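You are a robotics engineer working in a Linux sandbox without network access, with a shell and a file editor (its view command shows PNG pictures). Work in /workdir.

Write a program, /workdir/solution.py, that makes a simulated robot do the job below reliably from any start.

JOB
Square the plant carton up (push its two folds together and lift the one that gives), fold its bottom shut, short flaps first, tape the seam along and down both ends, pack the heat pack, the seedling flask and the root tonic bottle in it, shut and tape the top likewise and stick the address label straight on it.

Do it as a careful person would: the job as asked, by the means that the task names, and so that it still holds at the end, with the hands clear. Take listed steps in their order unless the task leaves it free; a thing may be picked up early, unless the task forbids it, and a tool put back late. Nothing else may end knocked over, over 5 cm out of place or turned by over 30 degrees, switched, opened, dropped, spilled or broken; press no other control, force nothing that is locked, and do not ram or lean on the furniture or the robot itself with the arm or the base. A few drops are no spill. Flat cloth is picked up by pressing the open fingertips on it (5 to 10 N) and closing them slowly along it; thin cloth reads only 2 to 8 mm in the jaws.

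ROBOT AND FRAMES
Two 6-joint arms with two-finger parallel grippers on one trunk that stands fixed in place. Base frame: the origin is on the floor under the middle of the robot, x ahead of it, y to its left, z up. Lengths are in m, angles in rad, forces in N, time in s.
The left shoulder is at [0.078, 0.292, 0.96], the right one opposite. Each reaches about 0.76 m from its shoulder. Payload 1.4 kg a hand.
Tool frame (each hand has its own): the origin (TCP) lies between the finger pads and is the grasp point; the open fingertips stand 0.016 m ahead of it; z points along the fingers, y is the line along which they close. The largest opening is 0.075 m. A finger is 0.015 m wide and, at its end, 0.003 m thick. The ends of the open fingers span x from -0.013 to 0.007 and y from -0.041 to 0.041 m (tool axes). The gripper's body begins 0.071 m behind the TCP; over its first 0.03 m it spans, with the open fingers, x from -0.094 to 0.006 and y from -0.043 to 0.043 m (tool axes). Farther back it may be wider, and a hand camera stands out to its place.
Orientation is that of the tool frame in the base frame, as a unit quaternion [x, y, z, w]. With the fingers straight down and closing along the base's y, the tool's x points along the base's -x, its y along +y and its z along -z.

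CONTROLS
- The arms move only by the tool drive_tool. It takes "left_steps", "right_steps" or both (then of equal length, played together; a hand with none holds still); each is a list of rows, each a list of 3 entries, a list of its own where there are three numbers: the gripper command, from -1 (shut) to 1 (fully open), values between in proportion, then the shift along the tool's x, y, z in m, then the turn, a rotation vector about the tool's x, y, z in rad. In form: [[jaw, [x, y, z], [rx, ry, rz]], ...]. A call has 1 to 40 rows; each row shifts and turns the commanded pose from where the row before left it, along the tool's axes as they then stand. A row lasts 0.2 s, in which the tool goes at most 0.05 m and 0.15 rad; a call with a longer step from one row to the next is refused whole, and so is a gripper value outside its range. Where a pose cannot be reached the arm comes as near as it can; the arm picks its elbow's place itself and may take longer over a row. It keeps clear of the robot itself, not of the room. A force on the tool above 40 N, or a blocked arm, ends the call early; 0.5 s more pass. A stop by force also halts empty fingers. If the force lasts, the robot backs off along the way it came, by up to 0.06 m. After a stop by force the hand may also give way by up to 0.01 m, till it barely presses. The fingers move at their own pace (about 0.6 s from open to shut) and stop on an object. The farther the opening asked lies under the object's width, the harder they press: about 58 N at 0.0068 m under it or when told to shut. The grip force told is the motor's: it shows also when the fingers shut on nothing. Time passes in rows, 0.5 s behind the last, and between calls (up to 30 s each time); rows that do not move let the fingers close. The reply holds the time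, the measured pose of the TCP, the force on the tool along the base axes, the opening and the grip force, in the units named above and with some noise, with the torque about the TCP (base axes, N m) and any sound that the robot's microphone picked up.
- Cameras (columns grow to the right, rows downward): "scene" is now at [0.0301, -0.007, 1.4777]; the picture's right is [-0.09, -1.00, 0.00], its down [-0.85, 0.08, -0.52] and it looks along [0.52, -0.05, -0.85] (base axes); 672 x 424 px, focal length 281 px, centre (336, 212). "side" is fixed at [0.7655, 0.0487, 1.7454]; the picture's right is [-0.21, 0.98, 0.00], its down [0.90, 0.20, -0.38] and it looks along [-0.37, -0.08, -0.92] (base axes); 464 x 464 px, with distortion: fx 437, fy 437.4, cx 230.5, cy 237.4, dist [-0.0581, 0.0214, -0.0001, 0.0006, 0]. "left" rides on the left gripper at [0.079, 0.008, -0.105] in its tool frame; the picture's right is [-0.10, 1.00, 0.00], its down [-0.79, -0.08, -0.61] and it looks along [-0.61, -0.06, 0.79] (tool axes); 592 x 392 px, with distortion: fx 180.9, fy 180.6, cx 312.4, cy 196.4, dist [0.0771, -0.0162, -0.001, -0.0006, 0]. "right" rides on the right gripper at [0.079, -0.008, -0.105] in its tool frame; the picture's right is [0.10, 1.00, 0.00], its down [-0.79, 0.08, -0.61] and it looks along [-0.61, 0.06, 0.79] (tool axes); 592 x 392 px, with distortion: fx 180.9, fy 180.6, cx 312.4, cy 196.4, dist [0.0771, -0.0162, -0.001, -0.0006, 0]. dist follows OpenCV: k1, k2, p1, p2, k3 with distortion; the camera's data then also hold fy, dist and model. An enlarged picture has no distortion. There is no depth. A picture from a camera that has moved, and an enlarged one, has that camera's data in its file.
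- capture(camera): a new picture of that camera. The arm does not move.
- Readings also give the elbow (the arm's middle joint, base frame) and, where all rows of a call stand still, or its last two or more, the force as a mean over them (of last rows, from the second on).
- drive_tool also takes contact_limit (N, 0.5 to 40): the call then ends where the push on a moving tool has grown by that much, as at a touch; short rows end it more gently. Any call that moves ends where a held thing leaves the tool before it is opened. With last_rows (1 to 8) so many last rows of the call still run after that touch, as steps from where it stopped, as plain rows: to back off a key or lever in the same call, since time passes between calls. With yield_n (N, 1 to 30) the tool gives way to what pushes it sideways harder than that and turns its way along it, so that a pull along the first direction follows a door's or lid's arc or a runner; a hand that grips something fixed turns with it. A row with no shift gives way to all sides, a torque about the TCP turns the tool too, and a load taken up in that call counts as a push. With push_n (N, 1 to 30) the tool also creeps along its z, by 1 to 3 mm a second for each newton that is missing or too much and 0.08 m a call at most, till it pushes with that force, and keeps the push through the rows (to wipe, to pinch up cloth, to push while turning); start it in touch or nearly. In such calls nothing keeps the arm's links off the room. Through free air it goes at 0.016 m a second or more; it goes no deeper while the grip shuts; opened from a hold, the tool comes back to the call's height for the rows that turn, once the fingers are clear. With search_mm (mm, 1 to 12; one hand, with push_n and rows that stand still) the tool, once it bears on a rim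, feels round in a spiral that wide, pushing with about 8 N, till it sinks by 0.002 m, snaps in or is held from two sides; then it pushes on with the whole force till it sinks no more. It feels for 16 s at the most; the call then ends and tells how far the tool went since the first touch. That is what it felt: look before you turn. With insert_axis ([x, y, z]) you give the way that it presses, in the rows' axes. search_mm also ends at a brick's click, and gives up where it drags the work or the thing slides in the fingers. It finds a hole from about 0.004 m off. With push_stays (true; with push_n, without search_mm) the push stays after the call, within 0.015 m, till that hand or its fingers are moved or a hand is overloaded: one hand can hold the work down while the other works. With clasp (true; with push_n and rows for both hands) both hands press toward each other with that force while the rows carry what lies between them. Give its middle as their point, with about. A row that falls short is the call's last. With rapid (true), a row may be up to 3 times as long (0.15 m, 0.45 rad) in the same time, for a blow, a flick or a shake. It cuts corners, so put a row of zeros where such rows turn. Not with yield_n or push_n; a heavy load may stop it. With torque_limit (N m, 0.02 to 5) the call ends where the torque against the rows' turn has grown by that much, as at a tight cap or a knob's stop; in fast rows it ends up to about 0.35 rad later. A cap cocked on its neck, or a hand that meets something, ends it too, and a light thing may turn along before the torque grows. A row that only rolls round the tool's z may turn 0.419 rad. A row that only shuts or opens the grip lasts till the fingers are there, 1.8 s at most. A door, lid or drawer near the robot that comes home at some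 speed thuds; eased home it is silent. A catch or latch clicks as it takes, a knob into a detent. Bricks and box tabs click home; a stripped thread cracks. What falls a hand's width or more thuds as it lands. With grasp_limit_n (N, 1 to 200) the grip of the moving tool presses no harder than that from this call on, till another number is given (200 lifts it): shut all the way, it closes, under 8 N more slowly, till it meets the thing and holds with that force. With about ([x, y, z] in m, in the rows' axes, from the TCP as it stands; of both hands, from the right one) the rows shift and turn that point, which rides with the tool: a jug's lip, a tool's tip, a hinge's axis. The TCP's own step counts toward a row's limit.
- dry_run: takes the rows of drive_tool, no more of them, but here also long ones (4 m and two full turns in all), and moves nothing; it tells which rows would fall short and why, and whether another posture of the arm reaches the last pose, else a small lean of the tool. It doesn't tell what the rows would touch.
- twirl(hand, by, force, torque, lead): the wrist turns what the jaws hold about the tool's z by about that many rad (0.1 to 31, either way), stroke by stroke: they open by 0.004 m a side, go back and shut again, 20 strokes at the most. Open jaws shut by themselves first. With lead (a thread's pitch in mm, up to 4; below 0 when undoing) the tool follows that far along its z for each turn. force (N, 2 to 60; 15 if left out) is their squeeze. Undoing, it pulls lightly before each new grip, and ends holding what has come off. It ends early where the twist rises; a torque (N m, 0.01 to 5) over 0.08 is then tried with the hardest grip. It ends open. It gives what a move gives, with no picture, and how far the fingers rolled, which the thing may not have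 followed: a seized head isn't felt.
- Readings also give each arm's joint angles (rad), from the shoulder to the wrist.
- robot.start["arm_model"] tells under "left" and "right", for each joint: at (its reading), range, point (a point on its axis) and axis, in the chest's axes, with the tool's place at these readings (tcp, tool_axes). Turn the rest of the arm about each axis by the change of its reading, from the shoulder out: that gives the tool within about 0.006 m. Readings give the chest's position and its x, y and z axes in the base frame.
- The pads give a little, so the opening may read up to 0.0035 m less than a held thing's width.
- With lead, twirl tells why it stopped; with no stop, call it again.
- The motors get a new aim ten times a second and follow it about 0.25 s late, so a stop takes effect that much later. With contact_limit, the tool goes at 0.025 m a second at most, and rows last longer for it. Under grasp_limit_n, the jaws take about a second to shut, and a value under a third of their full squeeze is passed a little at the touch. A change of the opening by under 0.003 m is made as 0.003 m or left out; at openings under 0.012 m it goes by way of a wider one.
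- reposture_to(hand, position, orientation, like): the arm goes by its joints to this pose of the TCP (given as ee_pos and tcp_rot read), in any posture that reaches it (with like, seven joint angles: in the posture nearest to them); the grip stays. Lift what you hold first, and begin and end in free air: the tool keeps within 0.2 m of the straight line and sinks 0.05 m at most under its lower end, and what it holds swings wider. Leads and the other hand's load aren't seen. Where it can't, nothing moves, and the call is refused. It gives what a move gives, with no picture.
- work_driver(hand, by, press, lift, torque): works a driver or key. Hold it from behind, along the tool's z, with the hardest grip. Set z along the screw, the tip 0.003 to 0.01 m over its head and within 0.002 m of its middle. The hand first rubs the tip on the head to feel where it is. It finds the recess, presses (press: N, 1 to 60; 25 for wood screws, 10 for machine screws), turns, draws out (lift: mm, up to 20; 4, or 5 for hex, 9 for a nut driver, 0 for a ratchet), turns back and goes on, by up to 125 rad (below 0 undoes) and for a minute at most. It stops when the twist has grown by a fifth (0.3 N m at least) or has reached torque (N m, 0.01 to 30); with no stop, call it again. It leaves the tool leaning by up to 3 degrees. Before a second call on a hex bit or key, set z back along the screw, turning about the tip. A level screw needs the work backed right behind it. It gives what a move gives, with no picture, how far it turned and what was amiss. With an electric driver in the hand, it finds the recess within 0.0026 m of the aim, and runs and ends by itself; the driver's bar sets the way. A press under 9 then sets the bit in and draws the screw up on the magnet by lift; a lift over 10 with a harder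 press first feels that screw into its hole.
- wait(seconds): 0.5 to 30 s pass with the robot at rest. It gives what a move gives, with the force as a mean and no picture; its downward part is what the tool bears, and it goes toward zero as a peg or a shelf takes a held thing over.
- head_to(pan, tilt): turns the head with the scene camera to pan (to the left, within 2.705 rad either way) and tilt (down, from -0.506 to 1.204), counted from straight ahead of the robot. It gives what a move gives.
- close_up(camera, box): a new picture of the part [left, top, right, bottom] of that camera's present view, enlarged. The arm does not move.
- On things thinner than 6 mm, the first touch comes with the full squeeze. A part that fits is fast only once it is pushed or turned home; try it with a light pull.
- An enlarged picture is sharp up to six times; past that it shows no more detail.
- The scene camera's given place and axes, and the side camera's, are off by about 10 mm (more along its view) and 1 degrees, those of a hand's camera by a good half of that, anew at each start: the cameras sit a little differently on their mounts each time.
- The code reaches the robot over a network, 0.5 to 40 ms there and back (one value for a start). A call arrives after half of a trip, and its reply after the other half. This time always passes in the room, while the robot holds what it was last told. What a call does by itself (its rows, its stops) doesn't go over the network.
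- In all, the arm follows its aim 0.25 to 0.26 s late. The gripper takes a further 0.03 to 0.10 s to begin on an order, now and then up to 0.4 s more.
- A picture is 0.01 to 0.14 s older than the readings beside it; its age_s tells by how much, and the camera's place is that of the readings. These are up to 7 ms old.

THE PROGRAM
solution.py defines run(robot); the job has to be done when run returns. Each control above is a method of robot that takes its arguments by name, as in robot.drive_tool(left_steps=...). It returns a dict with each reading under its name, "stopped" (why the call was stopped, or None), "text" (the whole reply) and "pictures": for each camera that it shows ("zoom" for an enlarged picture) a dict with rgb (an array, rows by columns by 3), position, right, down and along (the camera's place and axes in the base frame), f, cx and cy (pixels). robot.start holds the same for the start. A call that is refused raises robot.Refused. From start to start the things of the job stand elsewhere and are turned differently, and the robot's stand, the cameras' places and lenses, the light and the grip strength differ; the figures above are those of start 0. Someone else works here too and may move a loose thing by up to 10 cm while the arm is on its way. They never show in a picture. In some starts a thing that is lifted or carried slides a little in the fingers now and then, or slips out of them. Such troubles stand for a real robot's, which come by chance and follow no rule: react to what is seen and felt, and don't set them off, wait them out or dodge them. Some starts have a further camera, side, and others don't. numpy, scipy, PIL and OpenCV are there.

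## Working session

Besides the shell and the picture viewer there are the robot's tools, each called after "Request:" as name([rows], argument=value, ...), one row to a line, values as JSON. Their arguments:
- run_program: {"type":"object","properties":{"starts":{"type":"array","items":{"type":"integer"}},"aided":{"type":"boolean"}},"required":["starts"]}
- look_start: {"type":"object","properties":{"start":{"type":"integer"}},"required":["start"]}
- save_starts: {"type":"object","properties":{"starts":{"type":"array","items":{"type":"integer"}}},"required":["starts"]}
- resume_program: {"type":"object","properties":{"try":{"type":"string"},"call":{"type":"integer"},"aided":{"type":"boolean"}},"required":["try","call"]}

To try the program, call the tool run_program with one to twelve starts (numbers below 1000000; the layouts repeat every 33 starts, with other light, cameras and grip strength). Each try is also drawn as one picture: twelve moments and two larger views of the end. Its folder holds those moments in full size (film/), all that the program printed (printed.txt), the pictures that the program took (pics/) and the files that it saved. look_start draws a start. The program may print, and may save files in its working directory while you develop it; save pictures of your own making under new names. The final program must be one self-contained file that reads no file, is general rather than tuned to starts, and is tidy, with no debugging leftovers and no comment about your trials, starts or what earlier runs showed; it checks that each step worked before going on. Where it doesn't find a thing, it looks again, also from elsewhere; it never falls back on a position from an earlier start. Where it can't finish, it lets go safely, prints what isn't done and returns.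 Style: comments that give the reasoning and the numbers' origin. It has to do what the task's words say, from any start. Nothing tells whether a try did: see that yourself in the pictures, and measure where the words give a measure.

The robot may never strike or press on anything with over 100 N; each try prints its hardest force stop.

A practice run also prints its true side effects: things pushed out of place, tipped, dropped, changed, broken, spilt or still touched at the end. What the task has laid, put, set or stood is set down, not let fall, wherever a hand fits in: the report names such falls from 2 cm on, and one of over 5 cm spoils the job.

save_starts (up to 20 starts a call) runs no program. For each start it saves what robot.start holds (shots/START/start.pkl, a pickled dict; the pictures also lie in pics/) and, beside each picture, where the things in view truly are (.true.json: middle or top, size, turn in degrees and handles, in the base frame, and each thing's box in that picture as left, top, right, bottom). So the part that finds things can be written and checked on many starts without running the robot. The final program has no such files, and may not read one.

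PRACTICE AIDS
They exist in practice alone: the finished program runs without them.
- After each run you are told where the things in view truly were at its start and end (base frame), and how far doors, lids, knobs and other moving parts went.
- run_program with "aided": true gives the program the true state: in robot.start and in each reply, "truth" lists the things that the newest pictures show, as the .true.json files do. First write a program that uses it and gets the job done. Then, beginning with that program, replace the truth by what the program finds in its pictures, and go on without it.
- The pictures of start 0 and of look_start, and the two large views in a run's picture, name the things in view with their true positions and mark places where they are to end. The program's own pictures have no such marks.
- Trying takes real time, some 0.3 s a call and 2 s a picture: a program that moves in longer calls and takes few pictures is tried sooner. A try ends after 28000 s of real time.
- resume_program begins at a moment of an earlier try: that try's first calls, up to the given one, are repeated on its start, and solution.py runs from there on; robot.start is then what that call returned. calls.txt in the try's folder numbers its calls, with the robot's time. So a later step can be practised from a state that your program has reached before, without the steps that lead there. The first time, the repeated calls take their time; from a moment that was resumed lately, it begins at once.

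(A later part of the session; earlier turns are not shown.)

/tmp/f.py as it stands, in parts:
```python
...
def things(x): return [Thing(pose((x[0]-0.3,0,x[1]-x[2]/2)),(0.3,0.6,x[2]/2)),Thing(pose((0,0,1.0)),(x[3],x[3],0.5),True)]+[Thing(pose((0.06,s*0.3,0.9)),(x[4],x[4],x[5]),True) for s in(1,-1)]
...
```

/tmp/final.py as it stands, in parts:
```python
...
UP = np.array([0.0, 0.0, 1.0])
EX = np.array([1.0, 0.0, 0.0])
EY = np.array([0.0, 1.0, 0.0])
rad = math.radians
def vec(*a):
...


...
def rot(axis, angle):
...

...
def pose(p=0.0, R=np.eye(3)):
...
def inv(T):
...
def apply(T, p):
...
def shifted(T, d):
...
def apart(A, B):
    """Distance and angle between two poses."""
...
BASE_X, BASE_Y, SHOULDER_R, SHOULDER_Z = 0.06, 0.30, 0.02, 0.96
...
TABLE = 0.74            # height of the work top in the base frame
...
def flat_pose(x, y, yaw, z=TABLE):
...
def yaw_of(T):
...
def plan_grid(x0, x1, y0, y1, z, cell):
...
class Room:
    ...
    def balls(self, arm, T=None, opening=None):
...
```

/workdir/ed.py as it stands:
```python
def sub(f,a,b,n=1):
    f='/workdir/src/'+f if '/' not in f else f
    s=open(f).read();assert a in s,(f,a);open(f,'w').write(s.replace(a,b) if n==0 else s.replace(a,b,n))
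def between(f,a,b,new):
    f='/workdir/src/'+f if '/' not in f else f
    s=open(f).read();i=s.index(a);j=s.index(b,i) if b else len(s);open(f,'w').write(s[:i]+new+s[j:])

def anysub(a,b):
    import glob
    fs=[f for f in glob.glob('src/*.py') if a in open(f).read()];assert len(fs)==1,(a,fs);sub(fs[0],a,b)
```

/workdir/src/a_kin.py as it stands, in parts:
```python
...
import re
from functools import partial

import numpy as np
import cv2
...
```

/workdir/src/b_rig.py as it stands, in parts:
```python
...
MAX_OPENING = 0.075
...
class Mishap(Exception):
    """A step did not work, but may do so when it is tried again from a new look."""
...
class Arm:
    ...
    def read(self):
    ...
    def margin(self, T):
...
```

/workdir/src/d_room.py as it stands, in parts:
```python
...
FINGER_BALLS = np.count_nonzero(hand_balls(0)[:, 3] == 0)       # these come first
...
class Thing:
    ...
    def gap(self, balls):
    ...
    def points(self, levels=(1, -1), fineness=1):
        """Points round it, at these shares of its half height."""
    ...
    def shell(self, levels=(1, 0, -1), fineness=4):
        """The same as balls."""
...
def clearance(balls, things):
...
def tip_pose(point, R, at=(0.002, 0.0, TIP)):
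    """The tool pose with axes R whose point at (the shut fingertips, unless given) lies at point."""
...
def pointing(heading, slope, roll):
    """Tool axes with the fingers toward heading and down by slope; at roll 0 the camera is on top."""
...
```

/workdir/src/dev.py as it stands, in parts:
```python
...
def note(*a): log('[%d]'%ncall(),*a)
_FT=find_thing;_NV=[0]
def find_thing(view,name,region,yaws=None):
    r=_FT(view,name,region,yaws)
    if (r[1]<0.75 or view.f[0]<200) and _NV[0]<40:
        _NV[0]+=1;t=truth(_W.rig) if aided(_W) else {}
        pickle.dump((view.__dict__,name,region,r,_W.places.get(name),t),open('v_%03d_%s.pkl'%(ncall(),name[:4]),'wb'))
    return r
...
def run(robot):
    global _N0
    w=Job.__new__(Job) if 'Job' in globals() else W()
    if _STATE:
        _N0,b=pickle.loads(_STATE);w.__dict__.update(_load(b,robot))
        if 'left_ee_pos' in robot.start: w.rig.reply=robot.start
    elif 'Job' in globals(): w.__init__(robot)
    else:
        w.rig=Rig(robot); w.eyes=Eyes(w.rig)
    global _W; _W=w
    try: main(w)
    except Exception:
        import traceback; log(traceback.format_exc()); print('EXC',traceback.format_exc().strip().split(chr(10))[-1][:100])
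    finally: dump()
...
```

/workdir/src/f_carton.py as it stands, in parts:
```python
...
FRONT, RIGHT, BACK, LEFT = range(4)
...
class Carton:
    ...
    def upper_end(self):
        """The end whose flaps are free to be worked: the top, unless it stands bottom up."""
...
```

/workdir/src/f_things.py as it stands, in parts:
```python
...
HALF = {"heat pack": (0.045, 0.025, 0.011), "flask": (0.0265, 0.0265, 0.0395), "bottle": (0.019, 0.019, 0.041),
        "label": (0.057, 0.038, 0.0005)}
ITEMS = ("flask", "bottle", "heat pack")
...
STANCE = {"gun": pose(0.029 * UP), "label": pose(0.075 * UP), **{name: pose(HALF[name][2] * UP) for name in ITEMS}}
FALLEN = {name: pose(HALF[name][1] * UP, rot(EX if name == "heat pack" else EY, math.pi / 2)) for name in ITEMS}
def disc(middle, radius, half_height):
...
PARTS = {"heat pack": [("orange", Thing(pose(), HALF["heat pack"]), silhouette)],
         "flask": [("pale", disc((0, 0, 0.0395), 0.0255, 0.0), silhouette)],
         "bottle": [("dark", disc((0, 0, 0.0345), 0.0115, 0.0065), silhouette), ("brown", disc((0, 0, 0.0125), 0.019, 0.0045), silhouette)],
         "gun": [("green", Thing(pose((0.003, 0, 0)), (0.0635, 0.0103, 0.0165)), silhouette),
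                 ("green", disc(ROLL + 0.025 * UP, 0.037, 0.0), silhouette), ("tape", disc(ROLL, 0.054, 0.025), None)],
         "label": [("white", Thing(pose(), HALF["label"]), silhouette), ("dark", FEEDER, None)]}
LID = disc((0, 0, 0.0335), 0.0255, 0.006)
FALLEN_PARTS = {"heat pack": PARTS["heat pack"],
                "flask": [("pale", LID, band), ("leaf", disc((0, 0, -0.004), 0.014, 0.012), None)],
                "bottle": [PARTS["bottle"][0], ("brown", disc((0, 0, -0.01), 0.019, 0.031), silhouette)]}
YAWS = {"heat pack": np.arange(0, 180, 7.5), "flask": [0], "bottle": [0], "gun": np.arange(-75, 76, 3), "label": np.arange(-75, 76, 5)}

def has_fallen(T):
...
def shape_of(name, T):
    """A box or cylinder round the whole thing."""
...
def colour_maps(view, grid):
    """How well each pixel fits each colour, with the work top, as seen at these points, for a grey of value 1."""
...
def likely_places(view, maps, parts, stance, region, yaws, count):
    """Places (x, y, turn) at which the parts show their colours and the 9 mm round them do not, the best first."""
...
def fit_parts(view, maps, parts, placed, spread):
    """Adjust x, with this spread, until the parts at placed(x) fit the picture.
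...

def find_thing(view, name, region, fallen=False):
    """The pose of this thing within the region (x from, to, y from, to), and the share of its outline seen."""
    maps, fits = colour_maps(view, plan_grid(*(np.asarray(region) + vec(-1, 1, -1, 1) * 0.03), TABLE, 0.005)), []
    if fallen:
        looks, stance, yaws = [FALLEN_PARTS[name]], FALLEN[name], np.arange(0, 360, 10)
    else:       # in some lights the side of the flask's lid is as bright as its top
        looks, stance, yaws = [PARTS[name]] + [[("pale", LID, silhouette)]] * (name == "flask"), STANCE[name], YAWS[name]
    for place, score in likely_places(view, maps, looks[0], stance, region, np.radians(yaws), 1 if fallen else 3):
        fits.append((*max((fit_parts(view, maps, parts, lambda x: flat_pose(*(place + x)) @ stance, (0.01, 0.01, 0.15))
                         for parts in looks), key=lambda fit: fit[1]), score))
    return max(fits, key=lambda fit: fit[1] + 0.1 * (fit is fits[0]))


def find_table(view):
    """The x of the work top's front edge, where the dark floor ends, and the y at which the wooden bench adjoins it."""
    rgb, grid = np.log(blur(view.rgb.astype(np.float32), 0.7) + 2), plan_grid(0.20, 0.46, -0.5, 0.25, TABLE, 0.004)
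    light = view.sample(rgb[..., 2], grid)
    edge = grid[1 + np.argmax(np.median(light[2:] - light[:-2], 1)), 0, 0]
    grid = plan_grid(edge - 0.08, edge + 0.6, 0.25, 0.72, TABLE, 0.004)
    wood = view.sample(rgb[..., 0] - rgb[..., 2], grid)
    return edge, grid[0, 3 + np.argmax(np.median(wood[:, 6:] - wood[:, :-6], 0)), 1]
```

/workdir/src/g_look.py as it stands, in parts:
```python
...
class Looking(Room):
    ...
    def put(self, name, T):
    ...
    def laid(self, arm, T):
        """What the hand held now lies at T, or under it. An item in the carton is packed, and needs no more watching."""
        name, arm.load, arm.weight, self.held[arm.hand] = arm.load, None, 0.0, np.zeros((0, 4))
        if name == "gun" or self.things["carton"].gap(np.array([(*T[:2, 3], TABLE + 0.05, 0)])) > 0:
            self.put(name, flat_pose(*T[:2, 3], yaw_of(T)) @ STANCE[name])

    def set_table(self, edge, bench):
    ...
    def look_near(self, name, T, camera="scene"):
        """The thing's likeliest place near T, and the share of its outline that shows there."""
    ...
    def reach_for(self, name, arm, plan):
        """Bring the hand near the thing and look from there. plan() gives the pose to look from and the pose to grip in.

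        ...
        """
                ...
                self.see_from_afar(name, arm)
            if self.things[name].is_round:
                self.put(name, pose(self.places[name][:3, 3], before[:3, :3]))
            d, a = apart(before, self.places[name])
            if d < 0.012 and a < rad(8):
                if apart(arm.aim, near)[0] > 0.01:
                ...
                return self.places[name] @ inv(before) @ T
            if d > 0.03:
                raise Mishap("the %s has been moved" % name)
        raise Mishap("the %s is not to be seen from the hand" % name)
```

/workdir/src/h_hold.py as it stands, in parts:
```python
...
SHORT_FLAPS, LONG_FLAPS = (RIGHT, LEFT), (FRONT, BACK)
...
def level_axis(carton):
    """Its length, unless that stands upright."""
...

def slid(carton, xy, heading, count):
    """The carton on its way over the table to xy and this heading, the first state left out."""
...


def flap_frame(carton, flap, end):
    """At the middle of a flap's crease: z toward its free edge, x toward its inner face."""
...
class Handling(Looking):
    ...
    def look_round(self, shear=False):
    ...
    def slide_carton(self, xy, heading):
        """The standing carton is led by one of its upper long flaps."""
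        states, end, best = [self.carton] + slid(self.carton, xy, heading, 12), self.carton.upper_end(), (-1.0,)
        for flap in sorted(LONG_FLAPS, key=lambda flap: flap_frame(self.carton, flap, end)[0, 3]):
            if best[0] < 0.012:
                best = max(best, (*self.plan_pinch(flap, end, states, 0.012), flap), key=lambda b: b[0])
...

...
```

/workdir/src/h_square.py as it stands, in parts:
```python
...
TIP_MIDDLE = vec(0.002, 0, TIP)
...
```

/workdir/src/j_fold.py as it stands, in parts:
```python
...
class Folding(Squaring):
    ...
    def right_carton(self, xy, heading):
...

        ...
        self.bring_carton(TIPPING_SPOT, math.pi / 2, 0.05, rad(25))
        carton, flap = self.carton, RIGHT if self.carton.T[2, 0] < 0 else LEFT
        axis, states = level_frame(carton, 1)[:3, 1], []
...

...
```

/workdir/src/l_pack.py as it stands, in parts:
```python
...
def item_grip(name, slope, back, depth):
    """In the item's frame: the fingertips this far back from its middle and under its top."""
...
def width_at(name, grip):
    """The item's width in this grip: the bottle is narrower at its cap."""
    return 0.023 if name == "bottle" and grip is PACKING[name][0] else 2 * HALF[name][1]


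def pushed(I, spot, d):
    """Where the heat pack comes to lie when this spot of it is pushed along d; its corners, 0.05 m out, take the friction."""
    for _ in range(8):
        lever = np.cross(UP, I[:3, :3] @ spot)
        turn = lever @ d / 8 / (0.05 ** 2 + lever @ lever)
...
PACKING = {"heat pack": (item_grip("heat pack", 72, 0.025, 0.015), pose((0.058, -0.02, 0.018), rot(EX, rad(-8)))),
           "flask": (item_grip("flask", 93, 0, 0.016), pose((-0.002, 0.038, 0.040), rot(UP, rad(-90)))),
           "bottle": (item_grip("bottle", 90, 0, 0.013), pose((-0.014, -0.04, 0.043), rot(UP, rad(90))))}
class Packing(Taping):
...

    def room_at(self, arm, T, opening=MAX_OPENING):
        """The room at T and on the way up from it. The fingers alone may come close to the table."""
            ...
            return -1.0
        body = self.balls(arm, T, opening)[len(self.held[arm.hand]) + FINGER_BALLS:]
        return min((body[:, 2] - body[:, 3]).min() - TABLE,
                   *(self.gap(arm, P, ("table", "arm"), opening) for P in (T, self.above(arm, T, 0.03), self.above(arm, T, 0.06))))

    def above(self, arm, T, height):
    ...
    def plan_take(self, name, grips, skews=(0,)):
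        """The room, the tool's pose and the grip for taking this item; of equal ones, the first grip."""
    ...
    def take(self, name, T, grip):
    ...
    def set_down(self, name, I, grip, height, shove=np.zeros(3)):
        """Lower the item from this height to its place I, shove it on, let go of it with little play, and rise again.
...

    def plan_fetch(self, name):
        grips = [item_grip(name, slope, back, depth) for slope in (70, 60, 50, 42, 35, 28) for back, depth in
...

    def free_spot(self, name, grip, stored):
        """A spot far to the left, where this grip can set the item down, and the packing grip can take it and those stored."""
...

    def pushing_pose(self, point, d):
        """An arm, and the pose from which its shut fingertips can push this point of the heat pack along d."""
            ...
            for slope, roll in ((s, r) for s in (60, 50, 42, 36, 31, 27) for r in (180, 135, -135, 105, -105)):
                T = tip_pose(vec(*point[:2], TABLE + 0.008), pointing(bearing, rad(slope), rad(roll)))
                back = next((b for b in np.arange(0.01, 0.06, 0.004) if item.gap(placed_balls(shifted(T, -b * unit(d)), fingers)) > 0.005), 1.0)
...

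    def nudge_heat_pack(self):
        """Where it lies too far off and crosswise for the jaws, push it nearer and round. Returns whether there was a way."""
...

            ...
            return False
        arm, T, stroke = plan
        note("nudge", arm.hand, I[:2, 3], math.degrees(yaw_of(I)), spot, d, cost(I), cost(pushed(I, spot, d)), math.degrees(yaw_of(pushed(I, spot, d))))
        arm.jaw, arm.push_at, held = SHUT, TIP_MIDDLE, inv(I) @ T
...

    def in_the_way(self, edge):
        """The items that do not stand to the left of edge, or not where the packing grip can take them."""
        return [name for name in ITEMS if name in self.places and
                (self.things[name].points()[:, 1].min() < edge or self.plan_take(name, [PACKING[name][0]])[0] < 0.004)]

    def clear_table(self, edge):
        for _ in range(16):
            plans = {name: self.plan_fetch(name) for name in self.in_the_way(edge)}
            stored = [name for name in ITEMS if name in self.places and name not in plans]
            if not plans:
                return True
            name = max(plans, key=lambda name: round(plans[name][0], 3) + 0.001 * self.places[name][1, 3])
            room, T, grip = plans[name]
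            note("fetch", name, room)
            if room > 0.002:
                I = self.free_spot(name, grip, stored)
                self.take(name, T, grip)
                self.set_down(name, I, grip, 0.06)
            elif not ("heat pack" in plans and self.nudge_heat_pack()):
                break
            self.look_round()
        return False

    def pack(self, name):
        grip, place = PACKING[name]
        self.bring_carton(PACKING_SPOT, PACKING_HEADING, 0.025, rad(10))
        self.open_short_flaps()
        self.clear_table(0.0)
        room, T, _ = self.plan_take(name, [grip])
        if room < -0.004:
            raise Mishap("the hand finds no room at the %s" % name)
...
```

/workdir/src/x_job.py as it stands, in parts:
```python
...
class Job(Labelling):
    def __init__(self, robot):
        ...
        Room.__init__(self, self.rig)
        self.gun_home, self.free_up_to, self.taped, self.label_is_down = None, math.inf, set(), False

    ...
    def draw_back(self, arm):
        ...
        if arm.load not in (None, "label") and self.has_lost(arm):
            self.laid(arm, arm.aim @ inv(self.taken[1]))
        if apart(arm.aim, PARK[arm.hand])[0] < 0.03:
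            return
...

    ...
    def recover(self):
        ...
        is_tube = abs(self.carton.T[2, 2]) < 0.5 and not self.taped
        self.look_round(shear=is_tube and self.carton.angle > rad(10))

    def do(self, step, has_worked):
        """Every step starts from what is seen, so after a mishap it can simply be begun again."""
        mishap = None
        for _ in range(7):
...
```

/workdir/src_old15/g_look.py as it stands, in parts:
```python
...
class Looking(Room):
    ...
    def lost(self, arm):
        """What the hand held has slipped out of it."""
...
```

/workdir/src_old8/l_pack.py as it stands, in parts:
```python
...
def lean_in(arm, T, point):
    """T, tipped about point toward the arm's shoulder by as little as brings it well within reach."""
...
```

```bash
cd /workdir && python3 - <<'E'
exec(open('ed.py').read())
between('src/f_things.py','def find_thing(','def find_table','''def find_thing(view, name, region):
    """The pose of this thing within the region (x from, to, y from, to), and the share of its outline seen."""
    maps = colour_maps(view, plan_grid(*(np.asarray(region) + vec(-1, 1, -1, 1) * 0.03), TABLE, 0.005))

    def fit(parts, stance, place):
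        return fit_parts(view, maps, parts, lambda x: flat_pose(*(place + x)) @ stance, (0.01, 0.01, 0.15))

    looks = [PARTS[name]] + [[("pale", LID, silhouette)]] * (name == "flask")      # in some lights the lid's side is as bright as its top
    fits = [max((fit(parts, STANCE[name], place) for parts in looks), key=lambda fit: fit[1])
            for place, _ in likely_places(view, maps, PARTS[name], STANCE[name], region, np.radians(YAWS[name]), 3)]
    best = max(fits, key=lambda fit: fit[1] + 0.1 * (fit is fits[0]))
    if name in FALLEN and best[1] < 0.8:
        parts, least_score, least_share = FALLEN_PARTS[name]
        (place, score), = likely_places(view, maps, parts, FALLEN[name], region, np.radians(np.arange(0, 360, 10)), 1)
        T, share = fit(parts, FALLEN[name], place)
        note("fallen?", name, T[:2, 3], "score %.2f share %.2f" % (score, share))
        if score > least_score and share > least_share:
            return T, 0.9
    return best


''')
between('src/f_things.py','FALLEN_PARTS = {','YAWS = {','''# The parts of a fallen item, and the least score and share by which it stands out from the other things.
FALLEN_PARTS = {"heat pack": (PARTS["heat pack"], 0.6, 0.7),
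                "flask": ([("pale", LID, band), ("leaf", disc((0, 0, -0.004), 0.014, 0.012), None)], 1.08, 0.42),
                "bottle": ([PARTS["bottle"][0], ("brown", disc((0, 0, -0.01), 0.019, 0.031), silhouette)], 0.75, 0.67)}
''')
sub('src/dev.py','''def find_thing(view,name,region,yaws=None):
    r=_FT(view,name,region,yaws)
    if (r[1]<0.75 or view.f[0]<200) and''','''def find_thing(view,name,region):
    r=_FT(view,name,region)
    if (r[1]<0.75 or view.f[0]<200 or has_fallen(r[0])) and''')
anysub('''            if self.things[name].is_round:
                self.put(name, pose(self.places[name][:3, 3], before[:3, :3]))
            d, a = apart(before, self.places[name])
''','''            if self.things[name].is_round and not (has_fallen(before) or has_fallen(self.places[name])):
                self.put(name, pose(self.places[name][:3, 3], before[:3, :3]))
            d, a = apart(before, self.places[name])
''')
anysub('''            if d > 0.03:
                raise Mishap("the %s has been moved" % name)''','''            if d > 0.03 or has_fallen(before) != has_fallen(self.places[name]):
                raise Mishap("the %s has been moved" % name)''')
anysub('''    return 0.023 if name == "bottle" and grip is PACKING[name][0] else 2 * HALF[name][1]
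''','''    return 0.023 if name == "bottle" and grip is PACKING[name][0] else 2 * HALF[name][1]


def side_grip(slope, roll):
    """For a fallen flask or bottle: astride its middle, the fingers leaning toward its foot by slope."""
    return tip_pose(vec(0.009, 0, -0.004), pointing(0, rad(slope), rad(roll)), TIP_MIDDLE)
''')
anysub('''    def room_at(self, arm, T, opening=MAX_OPENING):''','''    def room_at(self, arm, T, *skip):''')
anysub('''        body = self.balls(arm, T, opening)[len(self.held[arm.hand]) + FINGER_BALLS:]
        return min((body[:, 2] - body[:, 3]).min() - TABLE,
                   *(self.gap(arm, P, ("table", "arm"), opening) for P in (T, self.above(arm, T, 0.03), self.above(arm, T, 0.06))))''','''        body = self.balls(arm, T)[len(self.held[arm.hand]) + FINGER_BALLS:]
        return min((body[:, 2] - body[:, 3]).min() - TABLE,
                   *(self.gap(arm, P, ("table", "arm", *skip), MAX_OPENING) for P in (T, self.above(arm, T, 0.03), self.above(arm, T, 0.06))))''')
between('src/l_pack.py','    def plan_fetch(','    def pushing_pose','''    def free_spot(self, name, grip, stored, stances):
        """The room and the item's pose at a spot far to the left, where this grip can set it down in one of these stances.

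        It must be possible to take it again from there, and those that are stored too.
        """
        arm, best = self.rig.left, (-1.0, None, -1.0)
        others = [t for other, t in self.things.items() if other != name]
        hands = [self.balls(arm, self.plan_take(other, [PACKING[other][0]])[1], MAX_OPENING) for other in stored]
        middles = [np.array([(*t.T[:3, 3], t.half[1] + 0.005)]) for t in others if t.is_round]
        for y in self.bench_edge - np.arange(0.035, 0.2, 0.02):
            for x, stance in product(np.arange(self.table_edge + 0.04, 0.6, 0.02), stances):
                F, worth = flat_pose(x, y, math.atan2(y - BASE_Y, x - BASE_X)), 0.1 * y - 0.02 * abs(x - (0.55 if name == "heat pack" else 0.3))
                I, item = F @ stance, shape_of(name, F @ stance)
                again = I @ side_grip(45, 0) if has_fallen(I) else F @ STANCE[name] @ PACKING[name][0]
                room = min(0.015, arm.margin(again) / 8 + 0.005, arm.margin(I @ grip) / 8)
                if room > 0 and room + worth > best[0]:
                    room = min(room, clearance(item.shell(), others) - 0.005, *map(item.gap, hands + middles))
                if room > -0.01 and room + worth > best[0]:
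                    room = min(room, *(self.room_at(arm, lean_in(arm, T), name) for T in (I @ grip, again)))
                    best = max(best, (room + worth, I, room), key=lambda b: b[0])
        note("spot", name, best[1] is not None and best[1][:2, 3], best[2])
        return best[2], best[1]

    def plan_fetch(self, name):
        """The room, the tool's pose, the grip, and the stances in which the item may be set down."""
        if has_fallen(self.places[name]):
            return (-1.0,) if name == "heat pack" else self.plan_righting(name)
        grips = [item_grip(name, slope, back, depth) for slope in (70, 60, 50, 42, 35, 28) for back, depth in
                 (((0, 0.03), (0, 0.042)) if self.things[name].is_round else ((0.02, 0.016), (0, 0.016), (-0.02, 0.016)))]
        return (*self.plan_take(name, grips, (0, -12, 12)), [STANCE[name]])

    def plan_righting(self, name):
        """Fingers that come from its lid's side can stand it up. If it lies wrong for that, it is first turned round."""
        upright = [pose(R=rot(UP, a)) @ STANCE[name] for a in np.radians((0, 40, -40, 65, -65, 90, -90))]
        round_about = [pose(R=rot(UP, a)) @ FALLEN[name] for a in np.radians((180, 150, -150, 120, -120))]
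        best = (-1.0,)
        for slopes, stances in (((45, 35, 55, 28), upright), ((0, 20, -20, -40, -55), round_about)):
            for grip in (side_grip(slope, roll) for slope in slopes for roll in (0, 180)):
                T = self.places[name] @ grip
                if (room := self.room_at(self.rig.left, T)) > max(best[0], 0):
                    best = max(best, (min(room, self.free_spot(name, grip, [], stances)[0]), T, grip, stances), key=lambda b: b[0])
                if best[0] > 0.005:
                    return best
        return best

''')
between('src/l_pack.py','    def in_the_way(','    def pack(','''    def in_the_way(self, edge):
        """The items that do not stand to the left of edge, or not so that the packing grip can take them."""
        return [name for name in ITEMS if name in self.places and
                (has_fallen(self.places[name]) or self.things[name].points()[:, 1].min() < edge
                 or self.plan_take(name, [PACKING[name][0]])[0] < 0.004)]

    def clear_table(self, edge):
        for _ in range(16):
            plans = {name: self.plan_fetch(name) for name in self.in_the_way(edge)}
            stored = [name for name in ITEMS if name in self.places and name not in plans]
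            if not plans:
                return True
            name = max(plans, key=lambda name: round(plans[name][0], 3) + 0.001 * self.places[name][1, 3])
            note("fetch", name, plans[name][0])
            if plans[name][0] > 0.002:
                _, T, grip, stances = plans[name]
                I = self.free_spot(name, grip, stored, stances)[1]
                if I is None:
                    break
                self.take(name, T, grip)
                self.set_down(name, I, grip, 0.06)
            elif not ("heat pack" in plans and self.nudge_heat_pack()):
                break
            self.look_round()
        return False

''')
# heat pack pushes
anysub('''T = tip_pose(vec(*point[:2], TABLE + 0.008), pointing(bearing, rad(slope), rad(roll)))''','''T = tip_pose(point - 0.003 * UP, pointing(bearing, rad(slope), rad(roll)))''')
between('src/l_pack.py','    def nudge_heat_pack(','        arm, T, stroke = plan','''    def heat_pack_strokes(self):
        """The spots on it and the strokes that would help, the best first."""
        I, (a, b, c) = self.places["heat pack"], HALF["heat pack"]
        others = [t for name, t in self.things.items() if name not in ("heat pack", "carton")]
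        if has_fallen(I):       # from standing on its edge it tips over at a push high up
            return sorted(((vec(u, 0.02 * I[2, 1], s * c), -0.03 * s * I[:3, 2]) for s in (-1, 1) for u in (0, -0.02, 0.02)),
                          key=lambda stroke: -min(0.03, clearance(shape_of("heat pack", shifted(I, 1.5 * stroke[1])).shell(), others)))

        def cost(I):
            x, y = I[:2, 3] - (BASE_X, BASE_Y)
            crowded = max(0, 0.035 - clearance(shape_of("heat pack", I).shell(), others))
            return math.hypot(x, y) + 0.1 * math.sin(yaw_of(I) - math.atan2(y, x)) ** 2 + 3 * crowded

        spots = [(vec(u, s * b, 0), -s * EY) for s in (-1, 1) for u in (-0.034, -0.024, -0.012, 0, 0.012, 0.024, 0.034)]
        spots += [(vec(s * a, u, 0), -s * EX) for s in (-1, 1) for u in (-0.016, 0, 0.016)]
        strokes = [(spot, length * I[:3, :3] @ rot(UP, rad(slant)) @ inward)
                   for spot, inward in spots for slant in (-35, 0, 35) for length in (0.03, 0.05, 0.07)]
        gains = [cost(I) - cost(pushed(I, *stroke)) for stroke in strokes]
        # Near a corner the fingertips often slip off, so such a stroke counts half.
        ranked = sorted(zip(gains, strokes), key=lambda s: -s[0] * (0.5 if np.linalg.norm(s[1][0]) > math.hypot(0.03, b) else 1))
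        return [stroke for gain, stroke in ranked if gain > 0.005]

    def nudge_heat_pack(self):
        """Where it lies too far off and crosswise for the jaws, push it nearer and round. Returns whether there was a way."""
        I = self.places["heat pack"]
        for spot, d in self.heat_pack_strokes():
            if plan := self.pushing_pose(apply(I, spot), d):
                break
        else:
            return False
''')
anysub('''note("nudge", arm.hand, I[:2, 3], math.degrees(yaw_of(I)), spot, d, cost(I), cost(pushed(I, spot, d)), math.degrees(yaw_of(pushed(I, spot, d))))''','''note("nudge", arm.hand, I[:2, 3], math.degrees(yaw_of(I)), spot, d, math.degrees(yaw_of(pushed(I, spot, d))))''')
anysub('''from functools import partial
''','''from functools import partial
from itertools import product
''')
anysub('''        self.clear_table(0.0)
        room, T, _ = self.plan_take(name, [grip])
        if room < -0.004:''','''        self.clear_table(0.0)
        room, T, _ = self.plan_take(name, [grip])
        if room < -0.004 or has_fallen(self.places[name]):''')
E
grep -n "room_at(" src/*.py | cut -c1-140; cat exp/deb.py
```

```text
src/l_pack.py:48:    def room_at(self, arm, T, *skip):
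src/l_pack.py:69:                    best = max(best, (min(self.room_at(arm, P), 0.008) + 0.001 * min(arm.margin(P), 0.5) - 0.01 * tilt, P, 
src/l_pack.py:134:                    room = min(room, *(self.room_at(arm, lean_in(arm, T), name) for T in (I @ grip, again)))
src/l_pack.py:155:                if (room := self.room_at(self.rig.left, T)) > max(best[0], 0):
def main(w):
    global DEBUG
    DEBUG=lambda tag: (snap(w.rig,tag,FOCUS,SPAN,CAMS),st(tag),tt(w)) if tag in TAGS else None
    steps=w.steps();last=w.next+COUNT
    while w.next<min(len(steps),last):
        log('=====',w.next,steps[w.next][0],'cpu %.0f'%_time.process_time())
        try: w.do(*steps[w.next][1:]);w.next+=1
        finally: snap(w.rig,'step%d'%w.next,(0.46,0.12,0.8),0.27,('scene',));tt(w)
        ckpt(w,str(w.next))
FOCUS,SPAN,CAMS=(0.5,0.03,0.85),0.22,('scene',)
```

```bash
cd /workdir && ls runs/118_start186/ck_* runs/117_start163/ck_* runs/114_start190/ck_1?.pkl; ./md 114 159 1 1 "over in"
```

```text
runs/114_start190/ck_10.pkl
runs/117_start163/ck_10.pkl
runs/117_start163/ck_11.pkl
runs/118_start186/ck_10.pkl
runs/118_start186/ck_11.pkl
resume try runs/114_start159 call 99
```

Request:
resume_program(try="runs/114_start159", call=99, aided=true)

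```text
start 159: the program ran to its end; ended at 257 s after 136 calls; force stops 0; side effects: none; picture: runs/125_start159/film.png
truly, at the start (base frame, m): plant carton middle [0.454, 0.023, 0.742], turned -103.0 degrees; heat pack middle [0.587, 0.249, 0.751], turned 23.0 degrees; plant carton inside top [0.405, 0.034, 0.818], turned -103.0 degrees; seedling flask middle [0.427, 0.246, 0.779], turned 153.0 degrees; root tonic bottle middle [0.696, 0.004, 0.781], turned 30.0 degrees; address label middle [0.589, -0.315, 0.815], turned -96.0 degrees; pot deck middle [0.518, -0.595, 0.754], turned -2.0 degrees; plant carton right bottom flap middle [0.325, -0.138, 0.744], turned to -0.0 degrees (shut 90.0, open 0.0); plant carton right wall middle [0.413, -0.158, 0.744], turned to 2.0 degrees (shut 90.0, open 0.0); green tape gun middle [0.538, 0.387, 0.769], turned 3.0 degrees; plant carton back bottom flap middle [0.329, -0.103, 0.751], turned to 0.0 degrees (shut 90.0, open 0.0); plant carton back wall middle [0.421, -0.123, 0.751], turned to 178.0 degrees (shut 90.0, open 0.0); label feeder middle [0.615, -0.318, 0.777], turned -96.0 degrees; plant carton back top flap middle [0.512, -0.144, 0.751], turned to 0.0 degrees (shut 90.0, open 0.0)
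truly, at the end (base frame, m): heat pack middle [0.557, 0.387, 0.751], turned 8.0 degrees; plant carton inside top [0.405, 0.034, 0.818], turned -103.0 degrees; seedling flask middle [0.344, 0.392, 0.779], turned -175.0 degrees; root tonic bottle middle [0.469, 0.37, 0.781], turned 64.0 degrees; address label middle [0.589, -0.315, 0.815], turned -96.0 degrees; green tape gun middle [0.252, 0.626, 0.769], turned -22.0 degrees; pot deck middle [0.518, -0.595, 0.754], turned -2.0 degrees; parts block middle [0.408, -0.82, 0.748], turned -90.0 degrees; level float middle [0.408, -0.863, 0.789], turned -90.0 degrees
truly, parts that move: plant carton right bottom flap turns from 90 (shut) to 0 (open) degrees: -0 at the start, -0 to -0 on the way, -0 at the end; plant carton right wall turns from 90 (shut) to 0 (open) degrees: 2 at the start, 2 to 2 on the way, 2 at the end; plant carton back bottom flap turns from 90 (shut) to 0 (open) degrees: 0 at the start, 0 to 0 on the way, 0 at the end; plant carton back wall turns from 90 (shut) to 0 (open) degrees: 178 at the start, 178 to 178 on the way, 178 at the end; plant carton back top flap turns from 90 (shut) to 0 (open) degrees: 0 at the start, 0 to 0 on the way, 0 at the end; plant carton front bottom flap turns from 90 (shut) to 0 (open) degrees: 0 at the start, 0 to 0 on the way, 0 at the end; plant carton left bottom flap turns from 90 (shut) to 0 (open) degrees: 0 at the start, 0 to 0 on the way, 0 at the end; plant carton left wall turns from 90 (shut) to 0 (open) degrees: 2 at the start, 2 to 2 on the way, 2 at the end
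```

```bash
cd /workdir && grep -v "^\[.*\] \(see\|carton\) \|   T \|mishap\|over [lr]\|in [lr] " $(ls -d runs/* | tail -1)/log.txt | cut -c1-190 | tail -50; ./md 118 186 11 1 "x"
```

```text
[126] spot flask [0.336 0.383] 0.015
[132] fallen? flask [0.5325 0.3475] score 0.90 share 0.33
[132] last look flask 0.475 0.12739496261145353
[133] close in [ 0.0003  0.0004 -0.0007]
[134] pick flask 0.052 0.053
  !! call 135 drive_tool stopped in row 4 (left hand): the held thing left the tool; the commanded pose is now the measured one []
[135] MISHAP stopped in row 4 (left hand): the held thing left the tool; the commanded pose is now the measured one
   I heat pack [0.557, 0.387, 0.751] y8 t0; flask [0.469, 0.288, 0.766] y129 t89; bottle [0.696, 0.004, 0.781] y30 t0; label [0.589, -0.315, 0.815] y-96 t0; gun [0.159, 0.645, 0.769] y-22 t0
[147] fallen? flask [0.4626 0.2813] score 1.48 share 0.47
[147] room 0.00010073842197359534 0.41789926157802654
[147] spot flask [0.336 0.383] 0.015
[147] fetch flask 0.011053295461250782
[147] spot flask [0.336 0.383] 0.015
[149] fallen? flask [0.4628 0.2832] score 1.23 share 0.53
[151] fallen? flask [0.4756 0.2704] score 0.71 share 0.57
[151] last look flask 0.475 0.07109891023226325
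[152] close in [0.0001 0.0005 0.0011]
[157] pick flask 0.0502 0.053
   I heat pack [0.557, 0.387, 0.751] y8 t0; flask [0.34, 0.39, 0.817] y-137 t90; bottle [0.696, 0.004, 0.781] y30 t0; label [0.589, -0.315, 0.815] y-96 t0; gun [0.159, 0.645, 0.769] y-22 t0;
[163] down flask [-0.001  -0.0006 -0.0005]
   I heat pack [0.557, 0.387, 0.751] y8 t0; flask [0.339, 0.389, 0.766] y-136 t89; bottle [0.696, 0.004, 0.781] y30 t0; label [0.589, -0.315, 0.815] y-96 t0; gun [0.159, 0.645, 0.769] y-22 t
[172] fallen? heat pack [0.5539 0.3671] score 0.52 share 0.46
[173] fallen? flask [0.3352 0.3812] score 1.59 share 1.00
[173] spot flask [0.336 0.383] 0.015
[173] fetch flask 0.01101078633061416
[173] spot flask [0.336 0.383] 0.015
[175] fallen? flask [0.3442 0.3752] score 0.78 share 0.00
[176] fallen? flask [0.3349 0.381 ] score 1.65 share 0.93
[179] fallen? flask [0.4484 0.4609] score 0.35 share 0.07
[179] last look flask 0.2894736842105263 0.08740263241291575
[180] close in [-0.0015 -0.0023  0.0004]
[183] pick flask 0.0494 0.053
   I heat pack [0.557, 0.387, 0.751] y8 t0; flask [0.34, 0.392, 0.83] y-175 t2; bottle [0.696, 0.004, 0.781] y30 t0; label [0.589, -0.315, 0.815] y-96 t0; gun [0.159, 0.645, 0.769] y-22 t0;
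[190] down flask [ 0.0002 -0.0001  0.0023]
   I heat pack [0.557, 0.387, 0.751] y8 t0; flask [0.343, 0.392, 0.78] y-175 t2; bottle [0.696, 0.004, 0.781] y30 t0; label [0.589, -0.315, 0.815] y-96 t0; gun [0.159, 0.645, 0.769] y-22 t0;
[200] fallen? heat pack [0.5539 0.3671] score 0.52 share 0.46
[201] fetch bottle 0.008201072792422815
[201] spot bottle [0.456 0.363] 0.013963293310824468
[207] fallen? bottle [ 0.6986 -0.0009] score 0.81 share 0.39
[207] last look bottle 0.7127659574468085 0.004345411150158044
[208] close in [-0.0001  0.0005 -0.0033]
[211] pick bottle 0.0356 0.038
   I heat pack [0.557, 0.387, 0.751] y8 t0; flask [0.344, 0.392, 0.779] y-175 t0; bottle [0.467, 0.369, 0.841] y63 t1; label [0.589, -0.315, 0.815] y-96 t0; gun [0.159, 0.645, 0.769] y-22 t0
[218] down bottle [-0.0033  0.0017 -0.0039]
   I heat pack [0.557, 0.387, 0.751] y8 t0; flask [0.344, 0.392, 0.779] y-175 t0; bottle [0.468, 0.371, 0.792] y64 t1; label [0.589, -0.315, 0.815] y-96 t0; gun [0.159, 0.645, 0.769] y-22 t0
[227] fallen? heat pack [0.5549 0.3672] score 0.54 share 0.51
[229] fallen? bottle [0.4744 0.3709] score 1.23 share 0.60
[232] fallen? heat pack [0.5517 0.3667] score 0.52 share 0.44
   I heat pack [0.557, 0.387, 0.751] y8 t0; flask [0.344, 0.392, 0.779] y-175 t0; bottle [0.469, 0.37, 0.781] y64 t0; label [0.589, -0.315, 0.815] y-96 t0; gun [0.159, 0.645, 0.769] y-22 t0;
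CKPT 2 235
resume try runs/118_start186 call 609
```

```bash
cd /workdir && python3 - <<'E'
exec(open('ed.py').read())
anysub('''        if score > least_score and share > least_share:''','''        if score > least_score and share > least_share + max(0.0, best[1] - SEEN):''')
anysub('''SEEN = 0.6              # the share of a thing's outline that must show
''','')
anysub('''ITEMS = ("flask", "bottle", "heat pack")
''','''ITEMS = ("flask", "bottle", "heat pack")
SEEN = 0.6              # the share of a thing's outline that must show
''')
E
cat lv | head -20; ./md 118 186 11 1 "x"
```

```text
#!/bin/bash
# ./lv [RUN [START]] : short log of the last (or a given) run
if [ -z "$1" ]; then d=$(ls -d runs/* | sort -t/ -k2 -n | tail -1); else d=$(ls -d runs/$(printf %03d $1)_start${2:-*} | head -1); fi
grep -v "\] see \|^   I\|CKPT\|pinch . \(left\|right\)\|\] carry\|\] steer" $d/log.txt | cut -c1-${W:-130}
resume try runs/118_start186 call 609
```

Request:
resume_program(try="runs/118_start186", call=609, aided=true)

```text
start 186: the program ran to its end; ended at 1000 s after 23 calls; force stops 0; side effects: none; picture: runs/126_start186/film.png
truly, at the start (base frame, m): heat pack middle [0.561, 0.28, 0.751], turned 15.0 degrees; plant carton inside top [0.377, 0.105, 0.818], turned -93.0 degrees; seedling flask middle [0.337, 0.271, 0.779], turned -28.0 degrees; root tonic bottle middle [0.646, 0.189, 0.781], turned 62.0 degrees; address label middle [0.425, -0.255, 0.815], turned -82.0 degrees; plant carton back bottom flap middle [0.326, -0.043, 0.751], turned to 0.0 degrees (shut 90.0, open 0.0); plant carton left bottom flap middle [0.338, 0.142, 0.748], turned to 0.0 degrees (shut 90.0, open 0.0); plant carton back wall middle [0.419, -0.047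, 0.751], turned to 178.0 degrees (shut 90.0, open 0.0); plant carton front bottom flap middle [0.333, 0.107, 0.742], turned to 0.0 degrees (shut 90.0, open 0.0); plant carton left wall middle [0.428, 0.138, 0.748], turned to 2.0 degrees (shut 90.0, open 0.0); plant carton left top flap middle [0.518, 0.134, 0.748], turned to 0.0 degrees (shut 90.0, open 0.0); plant carton back top flap middle [0.513, -0.051, 0.751], turned to 0.0 degrees (shut 90.0, open 0.0); label feeder middle [0.451, -0.251, 0.777], turned -82.0 degrees; green tape gun middle [0.5, 0.416, 0.769], turned -5.0 degrees; plant carton front top flap middle [0.52, 0.098, 0.742], turned to 0.0 degrees (shut 90.0, open 0.0)
truly, at the end (base frame, m): plant carton middle [0.498, 0.084, 0.797], turned -36.0 degrees; heat pack middle [0.49, -0.03, 0.758], turned -36.0 degrees; plant carton inside top [0.453, 0.023, 0.748], turned -36.0 degrees; seedling flask middle [0.471, 0.055, 0.783], turned -125.0 degrees; root tonic bottle middle [0.411, 0.442, 0.781], turned 100.0 degrees; address label middle [0.425, -0.255, 0.815], turned -82.0 degrees; green tape gun middle [0.204, 0.672, 0.769], turned -12.0 degrees; pot deck middle [0.468, -0.545, 0.754], turned -2.0 degrees; parts block middle [0.358, -0.77, 0.748], turned -90.0 degrees; level float middle [0.358, -0.813, 0.789], turned -90.0 degrees; level tube middle [0.358, -0.862, 0.78], turned -90.0 degrees; label feeder middle [0.451, -0.251, 0.777], turned -82.0 degrees; folded green t-shirt middle [0.605, 0.711, 0.769], turned -89.0 degrees; watering trough middle [0.538, -0.79, 0.771], turned -90.0 degrees
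truly, parts that move: plant carton back bottom flap turns from 90 (shut) to 0 (open) degrees: 0 at the start, 0 to 90.3 on the way, 90.3 at the end; plant carton left bottom flap turns from 90 (shut) to 0 (open) degrees: 0 at the start, 0 to 90 on the way, 90 at the end; plant carton back wall turns from 90 (shut) to 0 (open) degrees: 178 at the start, 89.4 to 178 on the way, 89.4 at the end; plant carton front bottom flap turns from 90 (shut) to 0 (open) degrees: 0 at the start, 0 to 90.3 on the way, 90.3 at the end; plant carton left wall turns from 90 (shut) to 0 (open) degrees: 2 at the start, 2 to 90.6 on the way, 90.6 at the end; plant carton left top flap turns from 90 (shut) to 0 (open) degrees: 0 at the start, -0.5 to 0 on the way, -0.5 at the end; plant carton back top flap turns from 90 (shut) to 0 (open) degrees: 0 at the start, 0 to 0.9 on the way, 0.9 at the end; plant carton front top flap turns from 90 (shut) to 0 (open) degrees: 0 at the start, 0 to 0.8 on the way, 0.8 at the end
```

```bash
cd /workdir && grep -v "^\[.*\] \(see\|carton\|spot\|last look\|close in\) \|   T \|mishap\|over [lr]\|in [lr] " $(ls -d runs/* | tail -1)/log.txt | cut -c1-150 | tail -40
```

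```text
===== 11 pack the flask cpu 1
[620] pick flask 0.052 0.053
[624] down flask [-0.0008  0.0008  0.0004]
   I heat pack [0.49, -0.03, 0.758] y-36 t0; flask [0.471, 0.055, 0.783] y-125 t0; bottle [0.411, 0.442, 0.781] y100 t0; label [0.425, -0.255, 0.815] 
CKPT 12 632
```

```bash
cd /workdir && python3 - <<'E'
exec(open('ed.py').read())
anysub('''        """The standing carton is led by one of its upper long flaps."""
        states, end, best = [self.carton] + slid(self.carton, xy, heading, 12), self.carton.upper_end(), (-1.0,)
        for flap in sorted(LONG_FLAPS, key=lambda flap: flap_frame(self.carton, flap, end)[0, 3]):
''','''        """The standing carton is led by one of its upper long flaps, or if it is on end by the uppermost flap."""
        states, end, best = [self.carton] + slid(self.carton, xy, heading, 12), self.carton.upper_end(), (-1.0,)
        flaps = [uppermost_flap(self.carton)] if level_axis(self.carton) else LONG_FLAPS
        for flap in sorted(flaps, key=lambda flap: flap_frame(self.carton, flap, end)[0, 3]):
''')
anysub('''def slid(carton''','''def uppermost_flap(carton):
    """Of a carton that stands on end."""
    return RIGHT if carton.T[2, 0] < 0 else LEFT


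def slid(carton''')
anysub('''carton, flap = self.carton, RIGHT if self.carton.T[2, 0] < 0 else LEFT''','''carton, flap = self.carton, uppermost_flap(self.carton)''')
anysub('''        if name == "gun" or self.things["carton"].gap(np.array([(*T[:2, 3], TABLE + 0.05, 0)])) > 0:
            self.put(name, flat_pose(*T[:2, 3], yaw_of(T)) @ STANCE[name])
''','''        if name == "gun" or not self.is_over_carton(T):
            self.put(name, flat_pose(*T[:2, 3], yaw_of(T)) @ STANCE[name])

    def is_over_carton(self, T):
        return self.things["carton"].gap(np.array([(*T[:2, 3], TABLE + 0.05, 0)])) < 0

    def find_lost(self, name, T):
        """What slipped from the jaws over the carton may yet have bounced off it."""
        if name not in self.places:
            found, share = self.look_near(name, flat_pose(*T[:2, 3], 0) @ STANCE[name])
            if share > 0.75 and not self.is_over_carton(found):
                self.put(name, found)
''')
anysub('''            self.laid(arm, arm.aim @ inv(self.taken[1]))
        if apart''','''            self.lost = (arm.load, arm.aim @ inv(self.taken[1]))
            self.laid(arm, self.lost[1])
        if apart''')
anysub('''        self.look_round(shear=is_tube and self.carton.angle > rad(10))
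''','''        self.look_round(shear=is_tube and self.carton.angle > rad(10))
        if self.lost:
            self.find_lost(*self.lost)
            self.lost = None
''')
anysub('''self.gun_home, self.free_up_to, self.taped, self.label_is_down = None, math.inf, set(), False''','''self.gun_home, self.lost, self.free_up_to, self.taped, self.label_is_down = None, None, math.inf, set(), False''')
sub('src/dev.py','''        _N0,b=pickle.loads(_STATE);w.__dict__''','''        w.lost=None
        _N0,b=pickle.loads(_STATE);w.__dict__''')
E
./dg 120 186 200; ./dg 119 186 200; ls runs/120_start186/ck_* runs/119_start186/ck_*; ./md 114 186 9 1 x; ./dg 114 186 200
```

```text
start186: 
start186: 
resume try runs/114_start186 call 529
start186: 
   S2 [235] MISHAP the fingertips did not get into the carton
   S9 [529] MISHAP the left arm cannot reach where it has to go++++++
ls: cannot access 'runs/120_start186/ck_*': No such file or directory
ls: cannot access 'runs/119_start186/ck_*': No such file or directory
```

Request:
resume_program(try="runs/114_start186", call=529, aided=true)

```text
start 186: the program ran to its end; ended at 858 s after 38 calls; force stops 0; side effects: none; picture: runs/127_start186/film.png
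truly, at the start (base frame, m): heat pack middle [0.561, 0.28, 0.751], turned 15.0 degrees; plant carton inside top [0.377, 0.105, 0.818], turned -93.0 degrees; seedling flask middle [0.337, 0.271, 0.779], turned -28.0 degrees; root tonic bottle middle [0.646, 0.189, 0.781], turned 62.0 degrees; address label middle [0.425, -0.255, 0.815], turned -82.0 degrees; plant carton back bottom flap middle [0.326, -0.043, 0.751], turned to 0.0 degrees (shut 90.0, open 0.0); plant carton left bottom flap middle [0.338, 0.142, 0.748], turned to 0.0 degrees (shut 90.0, open 0.0); plant carton back wall middle [0.419, -0.047, 0.751], turned to 178.0 degrees (shut 90.0, open 0.0); plant carton front bottom flap middle [0.333, 0.107, 0.742], turned to 0.0 degrees (shut 90.0, open 0.0); plant carton left wall middle [0.428, 0.138, 0.748], turned to 2.0 degrees (shut 90.0, open 0.0); plant carton left top flap middle [0.518, 0.134, 0.748], turned to 0.0 degrees (shut 90.0, open 0.0); plant carton back top flap middle [0.513, -0.051, 0.751], turned to 0.0 degrees (shut 90.0, open 0.0); label feeder middle [0.451, -0.251, 0.777], turned -82.0 degrees; green tape gun middle [0.5, 0.416, 0.769], turned -5.0 degrees; plant carton front top flap middle [0.52, 0.098, 0.742], turned to 0.0 degrees (shut 90.0, open 0.0)
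truly, at the end (base frame, m): plant carton middle [0.412, 0.084, 0.854], turned 86.0 degrees; heat pack middle [0.547, 0.441, 0.751], turned 17.0 degrees; plant carton inside top [0.456, 0.005, 0.855], turned 86.0 degrees; seedling flask middle [0.324, 0.439, 0.779], turned 2.0 degrees; root tonic bottle middle [0.411, 0.442, 0.781], turned 100.0 degrees; address label middle [0.425, -0.255, 0.815], turned -82.0 degrees; green tape gun middle [0.204, 0.672, 0.769], turned -12.0 degrees; pot deck middle [0.468, -0.545, 0.754], turned -2.0 degrees; parts block middle [0.358, -0.77, 0.748], turned -90.0 degrees; level float middle [0.358, -0.813, 0.789], turned -90.0 degrees; level tube middle [0.358, -0.862, 0.78], turned -90.0 degrees; label feeder middle [0.451, -0.251, 0.777], turned -82.0 degrees; folded green t-shirt middle [0.605, 0.711, 0.769], turned -89.0 degrees; watering trough middle [0.538, -0.79, 0.771], turned -90.0 degrees
truly, parts that move: plant carton back bottom flap turns from 90 (shut) to 0 (open) degrees: 0 at the start, -24.3 to 90.3 on the way, 90.3 at the end; plant carton left bottom flap turns from 90 (shut) to 0 (open) degrees: 0 at the start, 0 to 153.5 on the way, 90 at the end; plant carton back wall turns from 90 (shut) to 0 (open) degrees: 178 at the start, 45 to 178 on the way, 89.4 at the end; plant carton front bottom flap turns from 90 (shut) to 0 (open) degrees: 0 at the start, -1.5 to 90.3 on the way, 90.3 at the end; plant carton left wall turns from 90 (shut) to 0 (open) degrees: 2 at the start, 2 to 135 on the way, 90.6 at the end; plant carton left top flap turns from 90 (shut) to 0 (open) degrees: 0 at the start, 0 to 1.2 on the way, 1.2 at the end; plant carton back top flap turns from 90 (shut) to 0 (open) degrees: 0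 at the start, 0 to 3.1 on the way, 1 at the end; plant carton front top flap turns from 90 (shut) to 0 (open) degrees: 0 at the start, -1.7 to 1.7 on the way, 0.8 at the end
EXC <run_path>.Mishap: no hand finds room to slide the carton
```

```bash
cd /workdir && W=150 ./lv | tail -24; sed -n '/===== 8/,/===== 9/p' runs/114_start186/log.txt | grep -v " see \|   I" | cut -c1-150
```

```text
  File "solution.py", line 3109, in run
    try: main(w)
         ~~~~^^^
  File "solution.py", line 3149, in main
    try: w.do(*steps[w.next][1:]);w.next+=1
         ~~~~^^^^^^^^^^^^^^^^^^^^
  File "solution.py", line 2953, in do
    raise mishap
  File "solution.py", line 2944, in do
    step()
    ~~~~^^
  File "solution.py", line 3015, in <lambda>
    ("stand it upright", lambda: self.right_carton(self.spot(PACKING_SPOT), PACKING_HEADING), lambda: self.carton.T[2, 2] > 0.9),
                                 ~~~~~~~~~~~~~~~~~^^^^^^^^^^^^^^^^^^^^^^^^^^^^^^^^^^^^^^^^^^
  File "solution.py", line 2068, in right_carton
    self.bring_carton(TIPPING_SPOT, math.pi / 2, 0.05, rad(25))
    ~~~~~~~~~~~~~~~~~^^^^^^^^^^^^^^^^^^^^^^^^^^^^^^^^^^^^^^^^^^
  File "solution.py", line 2150, in bring_carton
    self.slide_carton(xy, heading)
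    ~~~~~~~~~~~~~~~~~^^^^^^^^^^^^^
  File "solution.py", line 1634, in slide_carton
    raise Mishap("no hand finds room to slide the carton")
<run_path>.Mishap: no hand finds room to slide the carton

===== 8 tip it on end cpu 64
[506] carry 0 0 0.010076839282462058
[506] with room 0.010076839282462058 0.012076839282462058 None
[509] carton False [0.4576 0.0362 0.871 ] 90.35280792106151 [38970] fill 0.980 off 0.0012
[518] squeeze 0.0037536472188084836
[523] carton False [0.3987 0.0087 0.854 ] 90.35280792106151 [43409] fill 0.959 off 0.1048
[524] carton True [0.405  0.0094 0.854 ] 90.35280792106151 [24160] fill 0.942 off 0.0982
   T  [0.412, 0.084, 0.854] 86.0 89 {}
CKPT 9 529
===== 9 stand it upright cpu 68
```

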